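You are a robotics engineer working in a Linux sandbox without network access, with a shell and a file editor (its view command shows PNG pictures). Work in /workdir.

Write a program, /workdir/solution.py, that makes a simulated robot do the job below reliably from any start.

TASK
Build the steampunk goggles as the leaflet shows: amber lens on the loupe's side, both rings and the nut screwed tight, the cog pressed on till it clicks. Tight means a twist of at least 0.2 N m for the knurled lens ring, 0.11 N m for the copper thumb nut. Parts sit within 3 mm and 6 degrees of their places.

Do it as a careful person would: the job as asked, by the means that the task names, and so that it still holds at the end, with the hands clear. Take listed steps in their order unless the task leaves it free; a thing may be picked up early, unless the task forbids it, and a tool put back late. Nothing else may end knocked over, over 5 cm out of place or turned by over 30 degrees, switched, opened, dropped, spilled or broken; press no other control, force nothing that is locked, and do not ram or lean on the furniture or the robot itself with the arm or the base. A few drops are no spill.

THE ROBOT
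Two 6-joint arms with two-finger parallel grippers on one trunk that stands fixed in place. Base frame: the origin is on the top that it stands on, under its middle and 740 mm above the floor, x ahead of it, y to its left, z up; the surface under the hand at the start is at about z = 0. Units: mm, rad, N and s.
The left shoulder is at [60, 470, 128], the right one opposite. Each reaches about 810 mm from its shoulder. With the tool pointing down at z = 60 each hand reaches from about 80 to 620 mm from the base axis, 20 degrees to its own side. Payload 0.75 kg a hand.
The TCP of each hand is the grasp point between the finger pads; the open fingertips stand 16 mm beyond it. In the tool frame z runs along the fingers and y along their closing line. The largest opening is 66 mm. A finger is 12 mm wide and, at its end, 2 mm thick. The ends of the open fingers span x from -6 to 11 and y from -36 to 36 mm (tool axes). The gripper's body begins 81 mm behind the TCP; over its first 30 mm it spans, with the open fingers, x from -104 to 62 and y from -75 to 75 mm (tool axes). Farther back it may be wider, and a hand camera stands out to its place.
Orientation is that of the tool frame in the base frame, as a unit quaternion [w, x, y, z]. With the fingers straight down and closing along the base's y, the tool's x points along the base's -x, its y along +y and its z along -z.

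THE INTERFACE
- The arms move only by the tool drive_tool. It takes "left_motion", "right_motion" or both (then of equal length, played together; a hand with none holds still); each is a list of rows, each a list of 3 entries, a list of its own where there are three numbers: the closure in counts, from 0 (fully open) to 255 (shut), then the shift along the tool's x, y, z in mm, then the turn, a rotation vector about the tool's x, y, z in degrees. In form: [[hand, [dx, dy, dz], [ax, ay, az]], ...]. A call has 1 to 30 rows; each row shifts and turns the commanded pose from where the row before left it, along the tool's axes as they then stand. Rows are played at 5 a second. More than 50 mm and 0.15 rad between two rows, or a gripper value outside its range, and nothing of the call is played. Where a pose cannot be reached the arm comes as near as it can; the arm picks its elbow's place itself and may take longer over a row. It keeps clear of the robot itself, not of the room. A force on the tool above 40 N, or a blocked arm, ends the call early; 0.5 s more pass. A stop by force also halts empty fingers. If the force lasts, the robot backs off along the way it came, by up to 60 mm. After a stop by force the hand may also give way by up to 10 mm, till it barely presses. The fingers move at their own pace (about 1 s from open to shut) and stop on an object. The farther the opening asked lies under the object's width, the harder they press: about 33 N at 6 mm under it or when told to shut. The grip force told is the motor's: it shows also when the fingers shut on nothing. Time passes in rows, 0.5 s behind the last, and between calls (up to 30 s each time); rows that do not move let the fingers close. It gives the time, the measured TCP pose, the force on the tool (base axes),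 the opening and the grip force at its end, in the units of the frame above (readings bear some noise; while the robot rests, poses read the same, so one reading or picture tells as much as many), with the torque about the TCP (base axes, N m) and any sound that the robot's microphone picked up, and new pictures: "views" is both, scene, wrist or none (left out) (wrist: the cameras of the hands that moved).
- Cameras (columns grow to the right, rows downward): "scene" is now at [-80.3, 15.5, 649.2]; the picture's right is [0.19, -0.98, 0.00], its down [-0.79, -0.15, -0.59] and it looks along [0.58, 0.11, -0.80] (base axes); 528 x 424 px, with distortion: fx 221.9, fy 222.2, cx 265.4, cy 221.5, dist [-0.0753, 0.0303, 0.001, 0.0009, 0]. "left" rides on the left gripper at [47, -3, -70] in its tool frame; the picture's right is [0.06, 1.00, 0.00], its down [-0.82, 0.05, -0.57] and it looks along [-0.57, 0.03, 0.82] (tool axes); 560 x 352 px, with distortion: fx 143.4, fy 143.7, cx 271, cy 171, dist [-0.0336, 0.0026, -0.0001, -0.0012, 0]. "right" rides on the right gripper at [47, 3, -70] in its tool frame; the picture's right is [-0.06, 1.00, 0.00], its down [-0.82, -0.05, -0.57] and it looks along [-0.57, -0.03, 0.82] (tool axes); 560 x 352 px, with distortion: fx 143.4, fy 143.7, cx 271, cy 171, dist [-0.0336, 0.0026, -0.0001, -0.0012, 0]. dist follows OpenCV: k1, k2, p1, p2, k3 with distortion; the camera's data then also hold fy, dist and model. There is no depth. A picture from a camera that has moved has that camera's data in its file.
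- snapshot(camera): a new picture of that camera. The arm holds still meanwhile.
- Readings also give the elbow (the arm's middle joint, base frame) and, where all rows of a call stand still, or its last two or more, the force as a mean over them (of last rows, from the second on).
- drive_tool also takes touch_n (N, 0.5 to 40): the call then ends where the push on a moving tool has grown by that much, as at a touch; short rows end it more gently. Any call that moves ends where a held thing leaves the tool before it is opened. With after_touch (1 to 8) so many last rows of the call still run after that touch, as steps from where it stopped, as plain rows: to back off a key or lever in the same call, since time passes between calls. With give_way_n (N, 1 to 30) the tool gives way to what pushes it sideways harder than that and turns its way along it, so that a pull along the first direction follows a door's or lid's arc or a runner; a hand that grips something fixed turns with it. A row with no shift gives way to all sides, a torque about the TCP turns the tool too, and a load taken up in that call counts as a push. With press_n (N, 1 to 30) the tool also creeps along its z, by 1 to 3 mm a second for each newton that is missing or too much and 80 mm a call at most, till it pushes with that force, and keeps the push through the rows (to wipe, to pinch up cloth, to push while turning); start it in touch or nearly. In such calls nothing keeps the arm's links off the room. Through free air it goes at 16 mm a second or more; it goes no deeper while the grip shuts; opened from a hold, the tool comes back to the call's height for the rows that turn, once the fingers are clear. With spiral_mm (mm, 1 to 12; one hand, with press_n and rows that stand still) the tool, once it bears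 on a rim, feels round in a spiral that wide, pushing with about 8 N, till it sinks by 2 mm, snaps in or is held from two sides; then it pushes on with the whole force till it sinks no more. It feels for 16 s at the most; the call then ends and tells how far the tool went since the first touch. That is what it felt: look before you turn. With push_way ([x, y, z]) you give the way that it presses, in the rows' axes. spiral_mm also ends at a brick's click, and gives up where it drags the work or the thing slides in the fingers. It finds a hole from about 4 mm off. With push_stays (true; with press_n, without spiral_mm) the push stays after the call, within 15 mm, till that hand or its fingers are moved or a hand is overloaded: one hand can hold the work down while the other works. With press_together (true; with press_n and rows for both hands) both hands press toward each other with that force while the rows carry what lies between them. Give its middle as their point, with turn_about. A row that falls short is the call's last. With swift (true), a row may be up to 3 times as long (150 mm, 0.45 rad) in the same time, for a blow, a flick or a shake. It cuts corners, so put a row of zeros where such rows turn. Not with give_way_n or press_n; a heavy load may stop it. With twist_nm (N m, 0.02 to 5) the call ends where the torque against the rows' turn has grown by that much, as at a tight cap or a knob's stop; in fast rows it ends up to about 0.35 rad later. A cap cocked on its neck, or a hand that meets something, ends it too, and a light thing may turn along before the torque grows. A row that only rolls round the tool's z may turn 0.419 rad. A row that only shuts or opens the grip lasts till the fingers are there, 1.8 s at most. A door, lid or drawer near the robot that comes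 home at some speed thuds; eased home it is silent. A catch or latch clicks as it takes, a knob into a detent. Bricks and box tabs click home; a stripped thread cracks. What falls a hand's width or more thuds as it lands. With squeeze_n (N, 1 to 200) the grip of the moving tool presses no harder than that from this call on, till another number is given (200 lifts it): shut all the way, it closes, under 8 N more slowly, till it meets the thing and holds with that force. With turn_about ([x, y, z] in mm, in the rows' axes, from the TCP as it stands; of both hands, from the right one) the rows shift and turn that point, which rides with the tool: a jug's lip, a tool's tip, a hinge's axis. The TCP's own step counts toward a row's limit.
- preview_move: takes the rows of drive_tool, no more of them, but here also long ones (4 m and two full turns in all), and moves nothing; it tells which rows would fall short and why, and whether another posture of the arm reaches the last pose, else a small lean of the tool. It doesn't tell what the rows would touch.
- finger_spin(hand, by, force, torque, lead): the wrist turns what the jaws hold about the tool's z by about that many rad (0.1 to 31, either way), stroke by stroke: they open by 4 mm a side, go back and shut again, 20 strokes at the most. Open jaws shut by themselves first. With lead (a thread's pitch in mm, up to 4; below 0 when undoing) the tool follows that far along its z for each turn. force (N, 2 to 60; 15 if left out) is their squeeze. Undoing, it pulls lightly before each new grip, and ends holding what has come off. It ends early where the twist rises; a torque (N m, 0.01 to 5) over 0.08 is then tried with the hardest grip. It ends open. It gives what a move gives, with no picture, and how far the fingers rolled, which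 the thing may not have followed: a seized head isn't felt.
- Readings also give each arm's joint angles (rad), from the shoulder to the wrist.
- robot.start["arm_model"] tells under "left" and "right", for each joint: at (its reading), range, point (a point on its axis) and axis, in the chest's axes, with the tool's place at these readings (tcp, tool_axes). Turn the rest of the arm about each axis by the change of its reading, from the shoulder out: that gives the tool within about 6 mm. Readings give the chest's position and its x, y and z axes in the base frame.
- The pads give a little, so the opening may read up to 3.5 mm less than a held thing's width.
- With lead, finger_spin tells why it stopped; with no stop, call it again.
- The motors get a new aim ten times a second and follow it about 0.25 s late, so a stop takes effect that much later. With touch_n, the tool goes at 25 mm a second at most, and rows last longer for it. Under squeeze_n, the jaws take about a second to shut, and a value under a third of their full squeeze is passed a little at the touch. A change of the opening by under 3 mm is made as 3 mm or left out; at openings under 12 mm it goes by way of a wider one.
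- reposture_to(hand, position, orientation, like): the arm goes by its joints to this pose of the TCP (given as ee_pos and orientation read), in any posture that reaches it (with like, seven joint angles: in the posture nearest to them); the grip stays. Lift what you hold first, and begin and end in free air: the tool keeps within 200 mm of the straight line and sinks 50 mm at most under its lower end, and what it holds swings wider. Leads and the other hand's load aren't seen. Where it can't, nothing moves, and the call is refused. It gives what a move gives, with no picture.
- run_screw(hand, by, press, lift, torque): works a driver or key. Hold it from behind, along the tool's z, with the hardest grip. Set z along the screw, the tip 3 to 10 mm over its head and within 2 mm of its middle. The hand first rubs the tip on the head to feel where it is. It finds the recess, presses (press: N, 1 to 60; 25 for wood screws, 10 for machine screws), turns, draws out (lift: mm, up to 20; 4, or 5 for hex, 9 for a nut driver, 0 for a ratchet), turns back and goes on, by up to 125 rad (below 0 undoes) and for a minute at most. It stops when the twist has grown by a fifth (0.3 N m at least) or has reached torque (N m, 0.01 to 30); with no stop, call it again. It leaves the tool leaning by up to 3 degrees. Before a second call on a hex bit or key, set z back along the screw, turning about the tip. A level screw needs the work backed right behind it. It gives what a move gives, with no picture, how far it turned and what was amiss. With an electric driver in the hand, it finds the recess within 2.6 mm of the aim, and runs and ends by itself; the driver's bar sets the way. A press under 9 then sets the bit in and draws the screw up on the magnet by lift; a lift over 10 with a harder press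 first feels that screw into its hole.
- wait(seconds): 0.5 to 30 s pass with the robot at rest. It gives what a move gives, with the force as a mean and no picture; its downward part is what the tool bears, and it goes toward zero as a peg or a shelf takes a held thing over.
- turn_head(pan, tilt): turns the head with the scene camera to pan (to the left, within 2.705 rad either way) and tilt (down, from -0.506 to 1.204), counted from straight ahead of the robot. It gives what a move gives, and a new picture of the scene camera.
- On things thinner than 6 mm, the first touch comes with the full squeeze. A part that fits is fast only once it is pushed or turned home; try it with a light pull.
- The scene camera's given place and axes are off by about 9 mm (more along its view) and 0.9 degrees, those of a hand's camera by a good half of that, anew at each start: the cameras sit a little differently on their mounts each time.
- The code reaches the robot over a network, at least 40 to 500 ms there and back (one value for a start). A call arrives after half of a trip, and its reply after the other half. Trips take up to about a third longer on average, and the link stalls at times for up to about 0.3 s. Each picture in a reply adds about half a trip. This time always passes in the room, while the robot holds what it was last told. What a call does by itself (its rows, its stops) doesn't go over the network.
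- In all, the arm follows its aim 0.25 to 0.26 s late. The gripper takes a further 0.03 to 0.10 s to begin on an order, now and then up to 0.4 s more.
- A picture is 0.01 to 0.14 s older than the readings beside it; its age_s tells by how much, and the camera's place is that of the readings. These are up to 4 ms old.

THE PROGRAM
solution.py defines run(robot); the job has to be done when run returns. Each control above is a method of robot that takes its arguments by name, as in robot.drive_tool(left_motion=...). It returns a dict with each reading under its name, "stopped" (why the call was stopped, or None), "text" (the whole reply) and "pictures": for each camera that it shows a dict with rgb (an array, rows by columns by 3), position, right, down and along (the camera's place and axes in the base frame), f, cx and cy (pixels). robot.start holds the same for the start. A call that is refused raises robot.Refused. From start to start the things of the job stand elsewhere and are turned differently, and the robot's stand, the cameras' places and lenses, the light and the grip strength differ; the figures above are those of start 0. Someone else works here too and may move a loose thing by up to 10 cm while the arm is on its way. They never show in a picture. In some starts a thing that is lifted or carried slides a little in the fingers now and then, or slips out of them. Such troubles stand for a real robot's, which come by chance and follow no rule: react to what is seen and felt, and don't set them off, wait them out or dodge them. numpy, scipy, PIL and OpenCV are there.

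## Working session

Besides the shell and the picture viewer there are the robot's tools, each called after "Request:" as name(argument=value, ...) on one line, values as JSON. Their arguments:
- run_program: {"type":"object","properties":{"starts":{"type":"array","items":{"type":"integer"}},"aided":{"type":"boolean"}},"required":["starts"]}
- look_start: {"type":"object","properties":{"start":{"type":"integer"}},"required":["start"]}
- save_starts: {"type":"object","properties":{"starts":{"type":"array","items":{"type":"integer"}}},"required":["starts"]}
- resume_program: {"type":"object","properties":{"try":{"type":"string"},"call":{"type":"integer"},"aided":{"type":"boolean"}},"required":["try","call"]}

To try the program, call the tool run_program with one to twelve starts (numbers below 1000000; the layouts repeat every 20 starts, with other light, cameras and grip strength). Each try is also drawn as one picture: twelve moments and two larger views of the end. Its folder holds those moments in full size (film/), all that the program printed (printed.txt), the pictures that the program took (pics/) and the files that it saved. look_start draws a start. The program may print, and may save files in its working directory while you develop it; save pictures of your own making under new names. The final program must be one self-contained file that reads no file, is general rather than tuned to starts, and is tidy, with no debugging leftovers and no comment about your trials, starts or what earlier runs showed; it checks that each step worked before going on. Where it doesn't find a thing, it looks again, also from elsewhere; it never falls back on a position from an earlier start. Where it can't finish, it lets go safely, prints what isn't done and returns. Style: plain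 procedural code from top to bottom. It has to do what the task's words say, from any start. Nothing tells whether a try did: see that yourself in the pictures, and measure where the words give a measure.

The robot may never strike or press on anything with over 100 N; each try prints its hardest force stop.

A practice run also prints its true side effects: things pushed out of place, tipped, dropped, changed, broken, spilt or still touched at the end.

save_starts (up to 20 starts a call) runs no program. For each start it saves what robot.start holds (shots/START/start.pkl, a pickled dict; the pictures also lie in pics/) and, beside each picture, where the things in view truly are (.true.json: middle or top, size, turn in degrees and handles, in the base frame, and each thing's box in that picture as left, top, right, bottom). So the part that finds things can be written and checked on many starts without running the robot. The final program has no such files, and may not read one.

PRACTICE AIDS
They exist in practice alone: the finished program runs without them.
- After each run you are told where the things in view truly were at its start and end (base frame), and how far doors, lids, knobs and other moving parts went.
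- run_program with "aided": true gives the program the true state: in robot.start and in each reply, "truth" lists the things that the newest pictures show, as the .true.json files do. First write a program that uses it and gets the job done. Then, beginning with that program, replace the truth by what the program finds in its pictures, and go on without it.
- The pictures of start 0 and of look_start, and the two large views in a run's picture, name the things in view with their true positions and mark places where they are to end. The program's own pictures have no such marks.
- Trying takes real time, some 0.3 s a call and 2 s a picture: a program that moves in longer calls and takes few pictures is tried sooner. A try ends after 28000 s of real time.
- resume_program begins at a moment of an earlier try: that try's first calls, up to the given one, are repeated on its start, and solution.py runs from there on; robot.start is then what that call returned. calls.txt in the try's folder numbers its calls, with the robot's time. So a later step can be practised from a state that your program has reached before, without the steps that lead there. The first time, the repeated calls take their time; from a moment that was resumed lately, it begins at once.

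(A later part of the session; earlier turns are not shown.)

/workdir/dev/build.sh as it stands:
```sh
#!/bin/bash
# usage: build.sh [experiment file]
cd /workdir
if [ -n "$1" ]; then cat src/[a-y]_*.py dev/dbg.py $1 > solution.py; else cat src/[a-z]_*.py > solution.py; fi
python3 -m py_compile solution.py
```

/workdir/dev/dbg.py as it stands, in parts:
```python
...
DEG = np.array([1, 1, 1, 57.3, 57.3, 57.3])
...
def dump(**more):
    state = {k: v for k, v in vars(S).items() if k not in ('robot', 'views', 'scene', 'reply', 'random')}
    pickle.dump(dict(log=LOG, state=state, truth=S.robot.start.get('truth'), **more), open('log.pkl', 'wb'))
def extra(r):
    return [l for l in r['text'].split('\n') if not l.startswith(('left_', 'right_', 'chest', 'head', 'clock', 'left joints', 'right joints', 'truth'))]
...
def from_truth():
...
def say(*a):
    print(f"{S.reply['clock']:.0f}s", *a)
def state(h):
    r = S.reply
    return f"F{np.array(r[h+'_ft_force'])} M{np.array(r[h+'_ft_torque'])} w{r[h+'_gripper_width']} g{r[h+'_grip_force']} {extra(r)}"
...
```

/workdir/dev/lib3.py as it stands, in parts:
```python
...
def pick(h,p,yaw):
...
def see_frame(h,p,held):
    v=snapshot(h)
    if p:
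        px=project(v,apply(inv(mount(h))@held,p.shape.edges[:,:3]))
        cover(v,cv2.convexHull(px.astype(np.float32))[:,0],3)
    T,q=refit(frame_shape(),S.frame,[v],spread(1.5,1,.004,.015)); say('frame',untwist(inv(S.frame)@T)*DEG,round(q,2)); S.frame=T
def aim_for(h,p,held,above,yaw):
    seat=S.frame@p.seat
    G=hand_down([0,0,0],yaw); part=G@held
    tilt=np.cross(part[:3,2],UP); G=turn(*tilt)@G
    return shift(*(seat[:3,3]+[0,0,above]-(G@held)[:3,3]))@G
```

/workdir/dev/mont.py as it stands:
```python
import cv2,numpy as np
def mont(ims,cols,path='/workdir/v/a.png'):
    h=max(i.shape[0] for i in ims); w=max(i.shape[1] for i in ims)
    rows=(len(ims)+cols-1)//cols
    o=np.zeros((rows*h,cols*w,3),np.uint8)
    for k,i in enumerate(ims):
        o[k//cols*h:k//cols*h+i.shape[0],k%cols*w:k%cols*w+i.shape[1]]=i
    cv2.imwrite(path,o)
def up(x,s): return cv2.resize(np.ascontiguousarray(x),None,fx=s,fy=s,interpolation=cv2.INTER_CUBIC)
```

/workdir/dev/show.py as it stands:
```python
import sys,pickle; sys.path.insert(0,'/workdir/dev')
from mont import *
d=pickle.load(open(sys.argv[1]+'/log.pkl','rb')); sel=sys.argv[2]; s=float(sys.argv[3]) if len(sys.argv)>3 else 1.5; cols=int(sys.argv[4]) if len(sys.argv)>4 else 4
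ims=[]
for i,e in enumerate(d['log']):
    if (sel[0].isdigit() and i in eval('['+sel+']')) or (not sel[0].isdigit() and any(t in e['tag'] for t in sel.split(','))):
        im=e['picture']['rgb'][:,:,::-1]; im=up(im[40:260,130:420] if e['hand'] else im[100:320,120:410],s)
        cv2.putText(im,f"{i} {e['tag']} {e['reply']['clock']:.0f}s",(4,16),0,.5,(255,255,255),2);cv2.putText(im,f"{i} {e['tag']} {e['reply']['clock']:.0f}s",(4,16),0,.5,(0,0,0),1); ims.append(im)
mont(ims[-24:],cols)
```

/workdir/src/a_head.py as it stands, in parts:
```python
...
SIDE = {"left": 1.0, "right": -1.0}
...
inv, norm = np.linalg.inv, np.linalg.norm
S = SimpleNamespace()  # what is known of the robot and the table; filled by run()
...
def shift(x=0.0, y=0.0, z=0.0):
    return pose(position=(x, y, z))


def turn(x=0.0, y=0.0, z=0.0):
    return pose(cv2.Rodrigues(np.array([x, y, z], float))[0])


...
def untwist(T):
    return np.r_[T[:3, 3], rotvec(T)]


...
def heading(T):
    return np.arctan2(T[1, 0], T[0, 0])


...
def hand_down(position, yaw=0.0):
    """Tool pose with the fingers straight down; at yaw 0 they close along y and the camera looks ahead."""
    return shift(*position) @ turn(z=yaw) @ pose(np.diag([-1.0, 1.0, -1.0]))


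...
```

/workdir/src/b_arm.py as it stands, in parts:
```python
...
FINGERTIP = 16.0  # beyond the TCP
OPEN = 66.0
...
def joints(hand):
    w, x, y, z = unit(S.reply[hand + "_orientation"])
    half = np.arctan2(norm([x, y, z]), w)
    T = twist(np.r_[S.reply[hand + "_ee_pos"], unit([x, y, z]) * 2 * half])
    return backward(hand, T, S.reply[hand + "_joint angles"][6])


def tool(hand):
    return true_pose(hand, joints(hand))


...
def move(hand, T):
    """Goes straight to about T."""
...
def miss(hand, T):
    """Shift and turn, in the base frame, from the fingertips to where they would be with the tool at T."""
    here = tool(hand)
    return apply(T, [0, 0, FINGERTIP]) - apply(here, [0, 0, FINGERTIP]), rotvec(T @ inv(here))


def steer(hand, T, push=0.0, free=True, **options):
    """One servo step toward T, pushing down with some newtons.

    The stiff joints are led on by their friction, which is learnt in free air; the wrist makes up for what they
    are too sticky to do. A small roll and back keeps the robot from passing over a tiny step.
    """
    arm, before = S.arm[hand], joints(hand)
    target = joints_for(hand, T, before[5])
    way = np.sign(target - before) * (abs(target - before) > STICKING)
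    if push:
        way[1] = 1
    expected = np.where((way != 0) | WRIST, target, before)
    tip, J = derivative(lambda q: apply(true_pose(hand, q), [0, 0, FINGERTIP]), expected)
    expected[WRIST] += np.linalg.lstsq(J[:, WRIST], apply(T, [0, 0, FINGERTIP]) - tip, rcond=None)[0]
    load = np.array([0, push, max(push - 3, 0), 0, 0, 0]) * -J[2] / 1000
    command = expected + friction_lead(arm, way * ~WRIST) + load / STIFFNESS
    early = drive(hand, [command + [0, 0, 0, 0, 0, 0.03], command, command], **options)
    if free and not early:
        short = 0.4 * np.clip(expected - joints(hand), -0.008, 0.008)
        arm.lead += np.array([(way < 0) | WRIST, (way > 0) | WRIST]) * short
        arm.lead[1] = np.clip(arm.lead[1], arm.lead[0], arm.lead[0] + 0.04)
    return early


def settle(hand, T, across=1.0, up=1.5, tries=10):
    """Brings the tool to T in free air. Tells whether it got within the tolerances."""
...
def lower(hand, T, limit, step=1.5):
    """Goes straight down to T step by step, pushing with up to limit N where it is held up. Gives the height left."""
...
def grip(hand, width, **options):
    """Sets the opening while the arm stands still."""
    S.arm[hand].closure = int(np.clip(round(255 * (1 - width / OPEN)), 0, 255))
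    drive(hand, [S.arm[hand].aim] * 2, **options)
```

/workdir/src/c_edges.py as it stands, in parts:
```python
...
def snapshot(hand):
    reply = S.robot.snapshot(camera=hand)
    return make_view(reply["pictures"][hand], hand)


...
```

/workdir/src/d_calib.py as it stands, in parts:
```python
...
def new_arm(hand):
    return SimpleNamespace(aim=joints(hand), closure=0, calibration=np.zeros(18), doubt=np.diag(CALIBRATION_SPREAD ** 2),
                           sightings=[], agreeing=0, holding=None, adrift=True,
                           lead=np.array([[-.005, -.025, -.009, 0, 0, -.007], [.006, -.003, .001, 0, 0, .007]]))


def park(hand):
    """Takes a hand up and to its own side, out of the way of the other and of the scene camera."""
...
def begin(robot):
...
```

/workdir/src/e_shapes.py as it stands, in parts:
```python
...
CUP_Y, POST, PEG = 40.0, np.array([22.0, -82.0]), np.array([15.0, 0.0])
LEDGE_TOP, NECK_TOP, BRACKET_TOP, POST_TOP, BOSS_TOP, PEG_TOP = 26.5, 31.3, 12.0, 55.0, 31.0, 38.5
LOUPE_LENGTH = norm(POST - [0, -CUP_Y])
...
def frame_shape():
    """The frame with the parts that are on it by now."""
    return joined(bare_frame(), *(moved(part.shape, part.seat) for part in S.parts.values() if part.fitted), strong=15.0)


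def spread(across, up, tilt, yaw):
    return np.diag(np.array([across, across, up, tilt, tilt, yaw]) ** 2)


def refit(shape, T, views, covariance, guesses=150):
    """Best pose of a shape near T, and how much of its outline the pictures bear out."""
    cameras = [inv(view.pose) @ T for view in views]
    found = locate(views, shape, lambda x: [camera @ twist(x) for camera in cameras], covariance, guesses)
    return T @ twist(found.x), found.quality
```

Request:
run_program(starts=[2], aided=true)

```text
start 2: the program ran to its end; ended at 368 s after 292 calls; force stops 0; side effects: gg spacer is still touched; picture: runs/012_start2/film.png
truly, at the start (base frame, mm): goggle frame middle [220.0, 25.0, 38.0], turned -90.0 degrees; green goggle lens middle [371.0, -33.0, 5.0], turned -80.0 degrees; amber goggle lens middle [154.0, 209.0, 14.0], turned -122.0 degrees; black loupe spacer middle [283.0, -33.0, 22.0], turned -137.0 degrees; swing loupe middle [181.0, -205.0, 13.0], turned -88.0 degrees; knurled lens ring middle [308.0, 256.0, 16.0], turned 18.0 degrees; knurled lens ring middle [170.0, 290.0, 16.0], turned -90.0 degrees; copper thumb nut middle [338.0, -208.0, 7.0], turned 179.0 degrees; silver brow cog middle [128.0, -192.0, 16.0], turned 21.0 degrees; goggles leaflet middle [524.0, 38.0, 133.0], turned -88.0 degrees; goggles project board middle [220.0, 25.0, 11.0], turned -90.0 degrees
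truly, at the end (base frame, mm): goggle frame middle [220.0, 17.0, 38.0], turned -97.0 degrees; green goggle lens middle [371.0, -33.0, 5.0], turned -80.0 degrees; amber goggle lens middle [154.0, 209.0, 14.0], turned -122.0 degrees; black loupe spacer middle [231.0, -66.0, 37.0], turned -175.0 degrees; swing loupe middle [181.0, -205.0, 13.0], turned -88.0 degrees; knurled lens ring middle [308.0, 256.0, 16.0], turned 18.0 degrees; knurled lens ring middle [170.0, 290.0, 16.0], turned -90.0 degrees; copper thumb nut middle [338.0, -208.0, 7.0], turned 179.0 degrees; silver brow cog middle [128.0, -192.0, 16.0], turned 21.0 degrees; goggles project board middle [220.0, 25.0, 11.0], turned -90.0 degrees; goggles leaflet middle [524.0, 38.0, 133.0], turned -88.0 degrees; art brush middle [532.0, 690.0, 125.0], turned -176.0 degrees; art brush middle [525.0, 699.0, 126.0], turned -162.0 degrees; tall glass middle [546.0, 704.0, 75.0], turned 90.0 degrees
.38  -4.84]
 [  6.    -4.74  -3.66   1.23   3.38   7.  ]]
120s (0, 0) True 14 [ 0.05 -0.03 -1.26] left -2.4 [0.39 0.96 7.4 ] [-2.5 -5.8  0.7]
   slid [ 0.05 -0.09 -0.01  0.26 -0.47  0.  ] 0.36
121s frame [ 0.04 -0.48  0.02 -0.05  0.03 -0.74] 0.56
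130s (0, 0) True 3 [ 0.1  -0.36 -1.66] left -0.4 [-0.51  0.1   5.35] [2.6 6.2 1.1]
   slid [ 0.09 -0.05 -0.05  0.31 -0.26 -0.  ] 0.38
132s frame [ 0.02 -1.11  0.32 -0.01  0.02 -0.68] 0.56
149s (0.7, 0) True 11 [ 0.2   0.35 -2.06] left -0.1 [-1.01 -0.26  5.05] [1.  1.6 2.2]
   slid [ 0.06 -0.08 -0.02  0.32 -0.5   0.  ] 0.36
151s frame [ 0.13 -1.21 -0.02 -0.02  0.02 -0.35] 0.54
166s (-0.7, 0) True 4 [ 0.16 -0.12 -2.47] left 0.1 [0.69 0.46 4.85] [-2.1 -3.8  0.8]
   slid [ 0.05 -0.16 -0.01  0.19 -0.46 -0.  ] 0.38
167s frame [-0.24 -0.45 -0.07  0.01  0.02 -0.96] 0.56
196s (0, 0.7) False 20 [-0.1  -0.17 -2.44] left 0.3 [-0.54 -0.53  4.66] [-0.3  0.5  1.5]
   slid [ 0.08 -0.18 -0.08  0.22 -0.17  0.  ] 0.36
199s frame [-0.14 -0.87  0.1  -0.03  0.01 -0.57] 0.57
214s (0, -0.7) True 6 [ 0.36 -0.11 -1.33] left -0.5 [0.38 0.46 5.5 ] [ 0.   0.5 -3.6]
   slid [ 0.06 -0.13 -0.    0.19 -0.56 -0.  ] 0.4
215s frame [-0.   -1.   -0.22 -0.01  0.02 -1.14] 0.57
228s (1.4, 0) True 3 [-0.01  0.29 -2.57] left -0.9 [-0.56  0.39  5.86] [-0.2  0.1 -1.7]
   slid [ 0.08 -0.13 -0.03  0.27 -0.36  0.  ] 0.34
229s frame [ 0.54 -0.29 -0.06 -0.04  0.   -0.47] 0.55
249s (-1.4, 0) True 11 [-0.23  0.16 -2.5 ] left -1.4 [ 1.02 -0.12  6.44] [-2.1 -4.9  0.5]
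   slid [ 0.06 -0.08 -0.04  0.2  -0.43 -0.  ] 0.39
250s frame [-0.48 -0.9   0.12  0.02  0.03 -0.96] 0.57
270s (0, 1.4) True 12 [ 0.25 -0.23 -1.57] left -0.9 [-0.31 -1.2   5.92] [-0.5  0.5  2.6]
   slid [ 0.07 -0.09 -0.05  0.04 -0.35 -0.  ] 0.39
272s frame [-0.36 -0.06  0.15  0.03  0.02 -0.26] 0.57
293s (0, -1.4) True 12 [-0.04 -0.28 -1.5 ] left -0.7 [-0.46  1.23  5.71] [1.5 2.  2.4]
   slid [ 0.05 -0.19 -0.05  0.27 -0.24  0.  ] 0.38
295s frame [ 0.51 -2.   -0.4   0.02  0.01 -1.07] 0.53
316s (2.1, 0) True 11 [-0.3  -0.07 -2.15] left -1.2 [-2.8  -1.01  6.17] [-0.6 -0.8  1.4]
   slid [ 0.05 -0.17 -0.03  0.31 -0.37 -0.  ] 0.41
319s frame [ 0.63 -0.18  0.53  0.01  0.03  0.72] 0.55
332s (0, 2.1) True 6 [-0.26  0.28 -1.41] left -1.1 [ 0.06 -1.63  6.12] [-1.  -2.4  1.8]
   slid [ 0.06 -0.13 -0.04  0.13 -0.43 -0.  ] 0.41
334s frame [-0.63  0.93 -0.25 -0.    0.01 -0.3 ] 0.53
[[ -5.52 -29.66 -15.11   1.41  -1.1   -3.76]
 [  7.91  -7.76  -1.47   1.41  -1.1   -2.53]]
368s left 6.050567905705648 [-0.31 -0.12 -3.05]
```

```bash
cd /workdir && head -30 runs/012_start2/printed.txt; python3 dev/show.py runs/012_start2 place,held
```

```text
81s spacer seen [ 0.07  0.36  0.9   0.03  0.32 -0.  ] 0.64
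90s at grip [-0.84  0.34 -0.32] [0.   0.01 0.  ]
92s gripped F[1.1 2.5 0.1] M[-0.11  0.02  0.04] w13.0 g27.8 []
93s held [ 2.76  0.   28.31] [ 3.    0.08 28.71] [ 0.26 -0.04 -0.4  -0.29  0.8  -0.  ] 0.58 13.0
95s frame [-0.04 -0.04 -0.76 -0.01 -0.11 -0.1 ] 0.62
97s frame [ 0.12  0.11  0.09 -0.02 -0.05  0.15] 0.57
[[ -5.   -31.09 -15.69   1.23   3.38  -4.84]
 [  6.    -4.74  -3.66   1.23   3.38   7.  ]]
120s (0, 0) True 14 [ 0.05 -0.03 -1.26] left -2.4 [0.39 0.96 7.4 ] [-2.5 -5.8  0.7]
   slid [ 0.05 -0.09 -0.01  0.26 -0.47  0.  ] 0.36
121s frame [ 0.04 -0.48  0.02 -0.05  0.03 -0.74] 0.56
130s (0, 0) True 3 [ 0.1  -0.36 -1.66] left -0.4 [-0.51  0.1   5.35] [2.6 6.2 1.1]
   slid [ 0.09 -0.05 -0.05  0.31 -0.26 -0.  ] 0.38
132s frame [ 0.02 -1.11  0.32 -0.01  0.02 -0.68] 0.56
149s (0.7, 0) True 11 [ 0.2   0.35 -2.06] left -0.1 [-1.01 -0.26  5.05] [1.  1.6 2.2]
   slid [ 0.06 -0.08 -0.02  0.32 -0.5   0.  ] 0.36
151s frame [ 0.13 -1.21 -0.02 -0.02  0.02 -0.35] 0.54
166s (-0.7, 0) True 4 [ 0.16 -0.12 -2.47] left 0.1 [0.69 0.46 4.85] [-2.1 -3.8  0.8]
   slid [ 0.05 -0.16 -0.01  0.19 -0.46 -0.  ] 0.38
167s frame [-0.24 -0.45 -0.07  0.01  0.02 -0.96] 0.56
196s (0, 0.7) False 20 [-0.1  -0.17 -2.44] left 0.3 [-0.54 -0.53  4.66] [-0.3  0.5  1.5]
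   slid [ 0.08 -0.18 -0.08  0.22 -0.17  0.  ] 0.36
199s frame [-0.14 -0.87  0.1  -0.03  0.01 -0.57] 0.57
214s (0, -0.7) True 6 [ 0.36 -0.11 -1.33] left -0.5 [0.38 0.46 5.5 ] [ 0.   0.5 -3.6]
   slid [ 0.06 -0.13 -0.    0.19 -0.56 -0.  ] 0.4
215s frame [-0.   -1.   -0.22 -0.01  0.02 -1.14] 0.57
228s (1.4, 0) True 3 [-0.01  0.29 -2.57] left -0.9 [-0.56  0.39  5.86] [-0.2  0.1 -1.7]
   slid [ 0.08 -0.13 -0.03  0.27 -0.36  0.  ] 0.34
229s frame [ 0.54 -0.29 -0.06 -0.04  0.   -0.47] 0.55
249s (-1.4, 0) True 11 [-0.23  0.16 -2.5 ] left -1.4 [ 1.02 -0.12  6.44] [-2.1 -4.9  0.5]
```

```bash
cd /workdir && sed -i 's/26.5, 31.3, 12.0, 55.0/26.5, 31.3, 14.0, 55.0/' src/e_shapes.py && sed -i 's/\[\[-.005, -.025, -.009, 0, 0, -.007\], \[.006, -.003, .001, 0, 0, .007\]\]/[[-.005, -.030, -.015, 0, 0, -.005], [.006, -.005, -.003, 0, 0, .005]]/' src/d_calib.py && cat >> dev/lib3.py <<'E'
def approach(h,p,held,yaw,top):
    S.tag=p.name+' place'
    move(h,aim_for(h,p,held,max(top+25,60-p.seat[2,3]+10),yaw)@shift(-35)); see_frame(h,p,held)
    settle(h,aim_for(h,p,held,top+9,yaw),1.5); see_frame(h,p,held)
    G=aim_for(h,p,held,0,yaw); ok=settle(h,shift(z=top+2)@G,.6,1,12); say('hover',ok,miss(h,G)[0]); return G
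def leave(h,p):
    steer(h,tool(h),0,False); grip(h,min(OPEN,2*p.radius+8)); T=tool(h); settle(h,shift(z=12)@T,2,3,2); move(h,shift(z=65)@T); p.fitted=True; see_frame(h,None,None)
def about(P,a,T): return shift(*P)@turn(z=a)@shift(*-np.array(P))@T
def stroke(h,p,held,total,step,push,stop):
    G=tool(h); P=(G@held)[:3,3]; out=[]; a=0
    for f in (push/2,push): steer(h,G,f,False)
    while a<total:
        a+=step; T=about(P,-a,shift(z=tool(h)[2,3]-G[2,3])@G); steer(h,T,push,False)
        lag=(S.arm[h].aim-joints(h))[5]*1000; Mz=S.reply[h+'_ft_torque'][2]
        out.append(f"{a:.2f}:{Mz:.2f}/{lag:.0f}/{tool(h)[2,3]-16-S.frame[2,3]:.1f}")
        if extra(S.reply): out.append(str(extra(S.reply)))
        if abs(lag)>stop: break
    say('stroke',' '.join(out),miss(h,T)[0],S.reply[h+'_ft_force'])
    v=snapshot(h); best=max((refit(frame_shape(),about(P,-b,S.frame),[v],spread(2,1,.004,.06)) for b in np.arange(0,a+.1,.15)),key=lambda r:r[1])
    say(' frame turned',untwist(inv(S.frame)@best[0])*DEG,round(best[1],2)); S.frame=best[0]
    return abs(lag)>stop
def regrip(h,p,held,yaw):
    steer(h,tool(h),0,False); grip(h,2*p.radius+7); z=tool(h)[2,3]
    G=aim_for(h,p,held,0,yaw); G[2,3]=z
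    move(h,G); settle(h,G,1,1,5); grip(h,0); say('regrip',state(h))
E
cat dev/lib3.py > dev/e5.py; cat >> dev/e5.py <<'E'
def run(robot):
    begin(robot); from_truth()
    h='left'
    p=S.parts['amber lens']; held=pick(h,p,-.8); G=approach(h,p,held,-.8,5); say('left',lower(h,G,3),miss(h,G)[0]); leave(h,p)
    p=S.parts['first ring']; held=pick(h,p,-.8); G=approach(h,p,held,-.7,10); say('left',lower(h,G,5),miss(h,G)[0]); snapshot(h)
    for k in range(7):
        if stroke(h,p,held,1.5,.15,18,45): break
        if abs(heading(S.frame))>.5: break
        regrip(h,p,held,heading(S.frame)-.7)
    leave(h,p)
    dump()
E
dev/build.sh dev/e5.py
```

```text
(no output)
```

Request:
run_program(starts=[2], aided=true)

```text
start 2: the program ran to its end; ended at 189 s after 140 calls; force stops 0; side effects: none; picture: runs/013_start2/film.png
truly, at the start (base frame, mm): goggle frame middle [220.0, 25.0, 38.0], turned -90.0 degrees; green goggle lens middle [371.0, -33.0, 5.0], turned -80.0 degrees; amber goggle lens middle [154.0, 209.0, 14.0], turned -122.0 degrees; black loupe spacer middle [283.0, -33.0, 22.0], turned -137.0 degrees; swing loupe middle [181.0, -205.0, 13.0], turned -88.0 degrees; knurled lens ring middle [308.0, 256.0, 16.0], turned 18.0 degrees; knurled lens ring middle [170.0, 290.0, 16.0], turned -90.0 degrees; copper thumb nut middle [338.0, -208.0, 7.0], turned 179.0 degrees; silver brow cog middle [128.0, -192.0, 16.0], turned 21.0 degrees; goggles leaflet middle [524.0, 38.0, 133.0], turned -88.0 degrees; goggles project board middle [220.0, 25.0, 11.0], turned -90.0 degrees
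truly, at the end (base frame, mm): goggle frame middle [274.0, 12.0, 37.0], turned -154.0 degrees; green goggle lens middle [371.0, -33.0, 5.0], turned -80.0 degrees; amber goggle lens middle [239.0, -5.0, 41.0], turned 173.0 degrees; black loupe spacer middle [283.0, -34.0, 22.0], turned -137.0 degrees; swing loupe middle [181.0, -205.0, 13.0], turned -88.0 degrees; knurled lens ring middle [238.0, -5.0, 44.0], turned -75.0 degrees; knurled lens ring middle [170.0, 289.0, 16.0], turned -90.0 degrees; copper thumb nut middle [338.0, -208.0, 7.0], turned 179.0 degrees; silver brow cog middle [128.0, -193.0, 16.0], turned 21.0 degrees; goggles project board middle [220.0, 24.0, 11.0], turned -90.0 degrees; goggles leaflet middle [524.0, 38.0, 133.0], turned -88.0 degrees; ball of twine middle [545.0, -655.0, 35.0], turned 90.0 degrees
76s amber lens seen [-0.27  0.05 -0.27 -0.25  0.07  0.  ] 0.71
84s at grip [-0.35  0.86 -0.8 ] [ 0.  0. -0.]
87s gripped F[0.1 3.4 1.8] M[-0.15  0.02 -0.09] w40.3 g27.8 []
88s held [ 3.38  0.   19.78] [ 2.09  0.18 18.57] [0.12 1.29 1.23 0.15 0.31 0.  ] 0.67 40.3
91s frame [ 0.03  0.05 -0.53  0.03  0.   -0.07] 0.59
98s frame [-0.31 -0.07  0.51  0.01 -0.07  0.12] 0.52
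108s hover True [ 0.23  0.26 -6.74]
115s left 3.335160692108495 [-0.46 -0.35 -3.34]
122s frame [ 0.03  0.54 -0.21  0.15 -0.02  0.  ] 0.51
130s first ring seen [ 0.73 -0.61 -1.39 -0.27 -0.2   0.  ] 0.46
135s at grip [ 0.16 -0.73  0.32] [-0.    0.   -0.01]
136s gripped F[1.4 0.1 3.1] M[-0.16  0.02 -0.08] w56.4 g28.0 []
138s held [ 1.86  0.   19.68] [-0.09  0.18 19.93] [ 1.04 -1.66 -0.27 -0.01 -0.57  0.  ] 0.49 55.8
141s frame [ 0.03 -0.2  -0.13 -0.05  0.01 -0.25] 0.6
145s frame [ 0.12  0.21  0.35  0.13 -0.02  0.29] 0.5
151s hover True [ -0.05  -0.48 -11.32]
164s left 0.8216032253013807 [-0.63  0.5  -0.82]
182s stroke 0.15:0.17/-10/20.6 0.30:0.17/-10/14.9 0.45:0.41/-16/11.1 0.60:0.63/-24/11.0 0.75:0.55/-17/11.2 0.90:0.67/-25/10.8 1.05:0.55/-24/11.1 1.20:0.47/-16/10.9 1.35:0.37/-20/11.3 1.50:0.40/-17/11.1 1.65:0.40/-15/11.3 [-16.77 -10.78  -0.21] [-2.7, 19.1, 22.9]
182s  frame turned [ 39.21 -21.7    0.77  -0.12  -0.21 -60.46] 0.15
188s frame [-0.6   0.65 -0.37 -0.06 -0.01  0.64] 0.13
```

```bash
cd /workdir && head -22 runs/013_start2/printed.txt; python3 dev/show.py runs/013_start2 place
```

```text
76s amber lens seen [-0.27  0.05 -0.27 -0.25  0.07  0.  ] 0.71
84s at grip [-0.35  0.86 -0.8 ] [ 0.  0. -0.]
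87s gripped F[0.1 3.4 1.8] M[-0.15  0.02 -0.09] w40.3 g27.8 []
88s held [ 3.38  0.   19.78] [ 2.09  0.18 18.57] [0.12 1.29 1.23 0.15 0.31 0.  ] 0.67 40.3
91s frame [ 0.03  0.05 -0.53  0.03  0.   -0.07] 0.59
98s frame [-0.31 -0.07  0.51  0.01 -0.07  0.12] 0.52
108s hover True [ 0.23  0.26 -6.74]
115s left 3.335160692108495 [-0.46 -0.35 -3.34]
122s frame [ 0.03  0.54 -0.21  0.15 -0.02  0.  ] 0.51
130s first ring seen [ 0.73 -0.61 -1.39 -0.27 -0.2   0.  ] 0.46
135s at grip [ 0.16 -0.73  0.32] [-0.    0.   -0.01]
136s gripped F[1.4 0.1 3.1] M[-0.16  0.02 -0.08] w56.4 g28.0 []
138s held [ 1.86  0.   19.68] [-0.09  0.18 19.93] [ 1.04 -1.66 -0.27 -0.01 -0.57  0.  ] 0.49 55.8
141s frame [ 0.03 -0.2  -0.13 -0.05  0.01 -0.25] 0.6
145s frame [ 0.12  0.21  0.35  0.13 -0.02  0.29] 0.5
151s hover True [ -0.05  -0.48 -11.32]
164s left 0.8216032253013807 [-0.63  0.5  -0.82]
182s stroke 0.15:0.17/-10/20.6 0.30:0.17/-10/14.9 0.45:0.41/-16/11.1 0.60:0.63/-24/11.0 0.75:0.55/-17/11.2 0.90:0.67/-25/10.8 1.05:0.55/-24/11.1 1.20:0.47/-16/10.9 1.35:0.37/-20/11.3 1.50:0.40/-17/11.1 1.65:0.40/-15/11.3 [-16.77 -10.78  -0.21] [-2.7, 19.1, 22.9]
182s  frame turned [ 39.21 -21.7    0.77  -0.12  -0.21 -60.46] 0.15
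188s frame [-0.6   0.65 -0.37 -0.06 -0.01  0.64] 0.13
```

View /workdir/v/a.png

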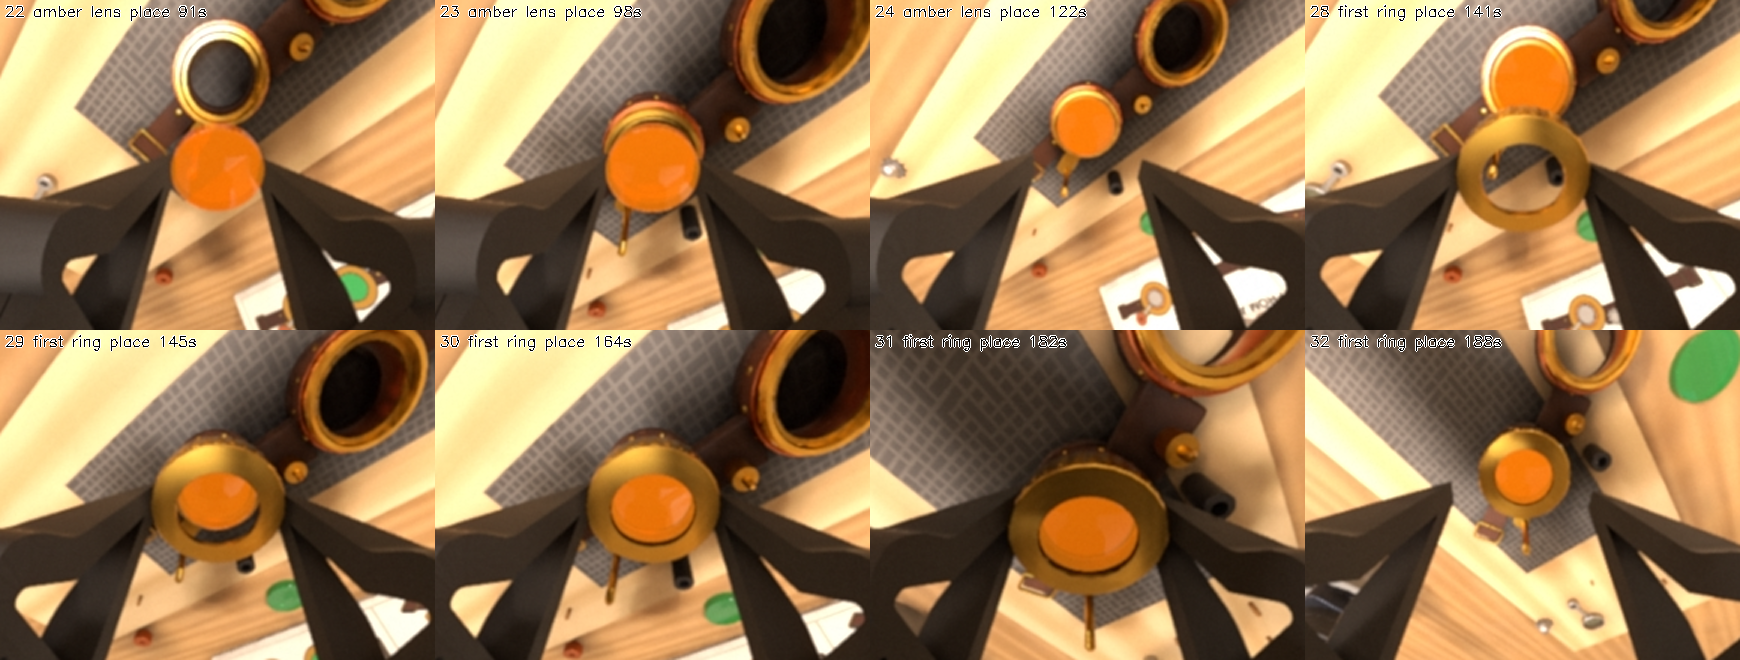

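```bash
cd /workdir && sed -i 's/load = np.array(\[0, push, max(push - 3, 0), 0, 0, 0\])/load = np.array([0, push, max(push - 3, 0), push, push, 0])/' src/b_arm.py && cat >> dev/lib3.py <<'E'
def hold_pose(h,up=0):
    return S.frame@shift(0,SIDE[h]*110,3+up)@turn(x=-SIDE[h]*.65)@hand_down([0,0,FINGERTIP])@shift(-2.5)
def hold(h):
    grip(h,0); move(h,hold_pose(h,70)); settle(h,hold_pose(h,8),1.5); left=lower(h,hold_pose(h,-5),10,2); say('hold',left,miss(h,hold_pose(h))[0],state(h))
def unhold(h):
    steer(h,tool(h),0,False); move(h,hold_pose(h,70)); park(h)
E
cat dev/lib3.py > dev/e5.py; cat >> dev/e5.py <<'E'
def run(robot):
    begin(robot); from_truth()
    h='left'; S.parts['amber lens'].seat=S.parts['green lens'].seat; S.parts['first ring'].seat=S.parts['second ring'].seat
    p=S.parts['amber lens']; held=pick(h,p,-.8); G=approach(h,p,held,0,5); say('left',lower(h,G,3),miss(h,G)[0]); leave(h,p)
    p=S.parts['first ring']; held=pick(h,p,-.8); G=approach(h,p,held,0.3,10); say('left',lower(h,G,3),miss(h,G)[0]); snapshot(h)
    hold('right'); snapshot('right')
    for a in (-2.4,-2,-1.6,-1.2,-.8,-.4,.4,.8,1.2):
        r=robot.preview_move(left_motion=[[255,[0,0,0],[0,0,-np.degrees(a-.3)]]]); print(a,extra(r))
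    for k in range(12):
        if stroke(h,p,held,1.1,.12,2,50): break
        if abs(heading(S.frame))>.5: break
        regrip(h,p,held,heading(S.frame)+.3)
    snapshot('right')
    leave(h,p)
    dump()
E
dev/build.sh dev/e5.py
```

```text
(no output)
```

Request:
run_program(starts=[2], aided=true)

```text
start 2: the program crashed; ended at 124 s after 88 calls; force stops 0; side effects: none; picture: runs/014_start2/film.png
truly, at the start (base frame, mm): goggle frame middle [220.0, 25.0, 38.0], turned -90.0 degrees; green goggle lens middle [371.0, -33.0, 5.0], turned -80.0 degrees; amber goggle lens middle [154.0, 209.0, 14.0], turned -122.0 degrees; black loupe spacer middle [283.0, -33.0, 22.0], turned -137.0 degrees; swing loupe middle [181.0, -205.0, 13.0], turned -88.0 degrees; knurled lens ring middle [308.0, 256.0, 16.0], turned 18.0 degrees; knurled lens ring middle [170.0, 290.0, 16.0], turned -90.0 degrees; copper thumb nut middle [338.0, -208.0, 7.0], turned 179.0 degrees; silver brow cog middle [128.0, -192.0, 16.0], turned 21.0 degrees; goggles leaflet middle [524.0, 38.0, 133.0], turned -88.0 degrees; goggles project board middle [220.0, 25.0, 11.0], turned -90.0 degrees
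truly, at the end (base frame, mm): goggle frame middle [220.0, 25.0, 38.0], turned -90.0 degrees; green goggle lens middle [371.0, -33.0, 5.0], turned -80.0 degrees; amber goggle lens middle [220.0, 66.0, 41.0], turned -77.0 degrees; black loupe spacer middle [283.0, -33.0, 22.0], turned -137.0 degrees; swing loupe middle [181.0, -205.0, 13.0], turned -88.0 degrees; knurled lens ring middle [274.0, 145.0, 17.0], turned 51.0 degrees; knurled lens ring middle [170.0, 290.0, 16.0], turned -90.0 degrees; copper thumb nut middle [338.0, -208.0, 7.0], turned 179.0 degrees; silver brow cog middle [128.0, -192.0, 16.0], turned 21.0 degrees; goggles project board middle [220.0, 25.0, 11.0], turned -90.0 degrees; goggles leaflet middle [524.0, 38.0, 133.0], turned -88.0 degrees; ball of twine middle [545.0, -655.0, 35.0], turned 90.0 degrees
76s amber lens seen [-0.22  0.05 -0.36 -0.25  0.09  0.  ] 0.72
81s at grip [-0.6   0.14 -0.48] [ 0.   -0.   -0.01]
84s gripped F[-0.4 -0.4  2.7] M[ 0.07 -0.02 -0.02] w40.3 g28.0 []
85s held [ 3.03  0.   19.48] [ 1.39  0.11 18.35] [ 0.26  1.61  1.14 -0.03 -0.18 -0.  ] 0.67 40.3
88s frame [-0.31  0.09 -0.3  -0.09  0.04 -0.04] 0.56
91s frame [ 0.28 -0.03  0.01  0.08  0.07  0.03] 0.43
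94s hover True [ 0.06  0.04 -6.19]
99s left 3.3836985919507114 [ 0.09  0.65 -3.38]
104s frame [-0.36  0.07 -0.19 -0.02  0.03 -0.16] 0.47
112s first ring seen [ 0.23  0.18 -0.44 -0.22 -0.19  0.  ] 0.46
118s at grip [-0.56 -0.55 -0.25] [-0.   -0.   -0.01]
119s gripped F[ 0.4 -0.8  4.5] M[ 0.16 -0.11  0.01] w56.4 g27.9 []
120s held [ 2.49  0.   20.25] [ 0.7  0.2 21.2] [ 0.99 -1.5  -0.96  0.02 -0.54 -0.  ] 0.53 56.4
Traceback (most recent call last):
  File "solution.py", line 842, in run
    p=S.parts['first ring']; held=pick(h,p,-.8); G=approach(h,p,held,0.3,10); say('left',lower(h,G,3),miss(h,G)[0]); snapshot(h)
                                                   ~~~~~~~~^^^^^^^^^^^^^^^^^
  File "solution.py", line 809, in approach
    move(h,aim_for(h,p,held,max(top+25,60-p.seat[2,3]+10),yaw)@shift(-35)); see_frame(h,p,held)
    ~~~~^^^^^^^^^^^^^^^^^^^^^^^^^^^^^^^^^^^^^^^^^^^^^^^^^^^^^^^^^^^^^^^^^^
  File "solution.py", line 224, in move
    raise Trouble(f"the {hand} hand was held up: {early}")
<run_path>.Trouble: the left hand was held up: stopped in row 10 (left hand): the held thing left the tool; the commanded pose is now the measured one
```

```bash
cd /workdir && tail -n +14 runs/014_start2/printed.txt | head -24 | cut -c1-330; python3 dev/show.py runs/014_start2 place
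```

```text
Traceback (most recent call last):
  File "solution.py", line 842, in run
    p=S.parts['first ring']; held=pick(h,p,-.8); G=approach(h,p,held,0.3,10); say('left',lower(h,G,3),miss(h,G)[0]); snapshot(h)
                                                   ~~~~~~~~^^^^^^^^^^^^^^^^^
  File "solution.py", line 809, in approach
    move(h,aim_for(h,p,held,max(top+25,60-p.seat[2,3]+10),yaw)@shift(-35)); see_frame(h,p,held)
    ~~~~^^^^^^^^^^^^^^^^^^^^^^^^^^^^^^^^^^^^^^^^^^^^^^^^^^^^^^^^^^^^^^^^^^
  File "solution.py", line 224, in move
    raise Trouble(f"the {hand} hand was held up: {early}")
<run_path>.Trouble: the left hand was held up: stopped in row 10 (left hand): the held thing left the tool; the commanded pose is now the measured oneTraceback (most recent call last):
  File "/workdir/dev/show.py", line 3, in <module>
    d=pickle.load(open(sys.argv[1]+'/log.pkl','rb')); sel=sys.argv[2]; s=float(sys.argv[3]) if len(sys.argv)>3 else 1.5; cols=int(sys.argv[4]) if len(sys.argv)>4 else 4
                  ~~~~^^^^^^^^^^^^^^^^^^^^^^^^^^^^^
FileNotFoundError: [Errno 2] No such file or directory: 'runs/014_start2/log.pkl'
```

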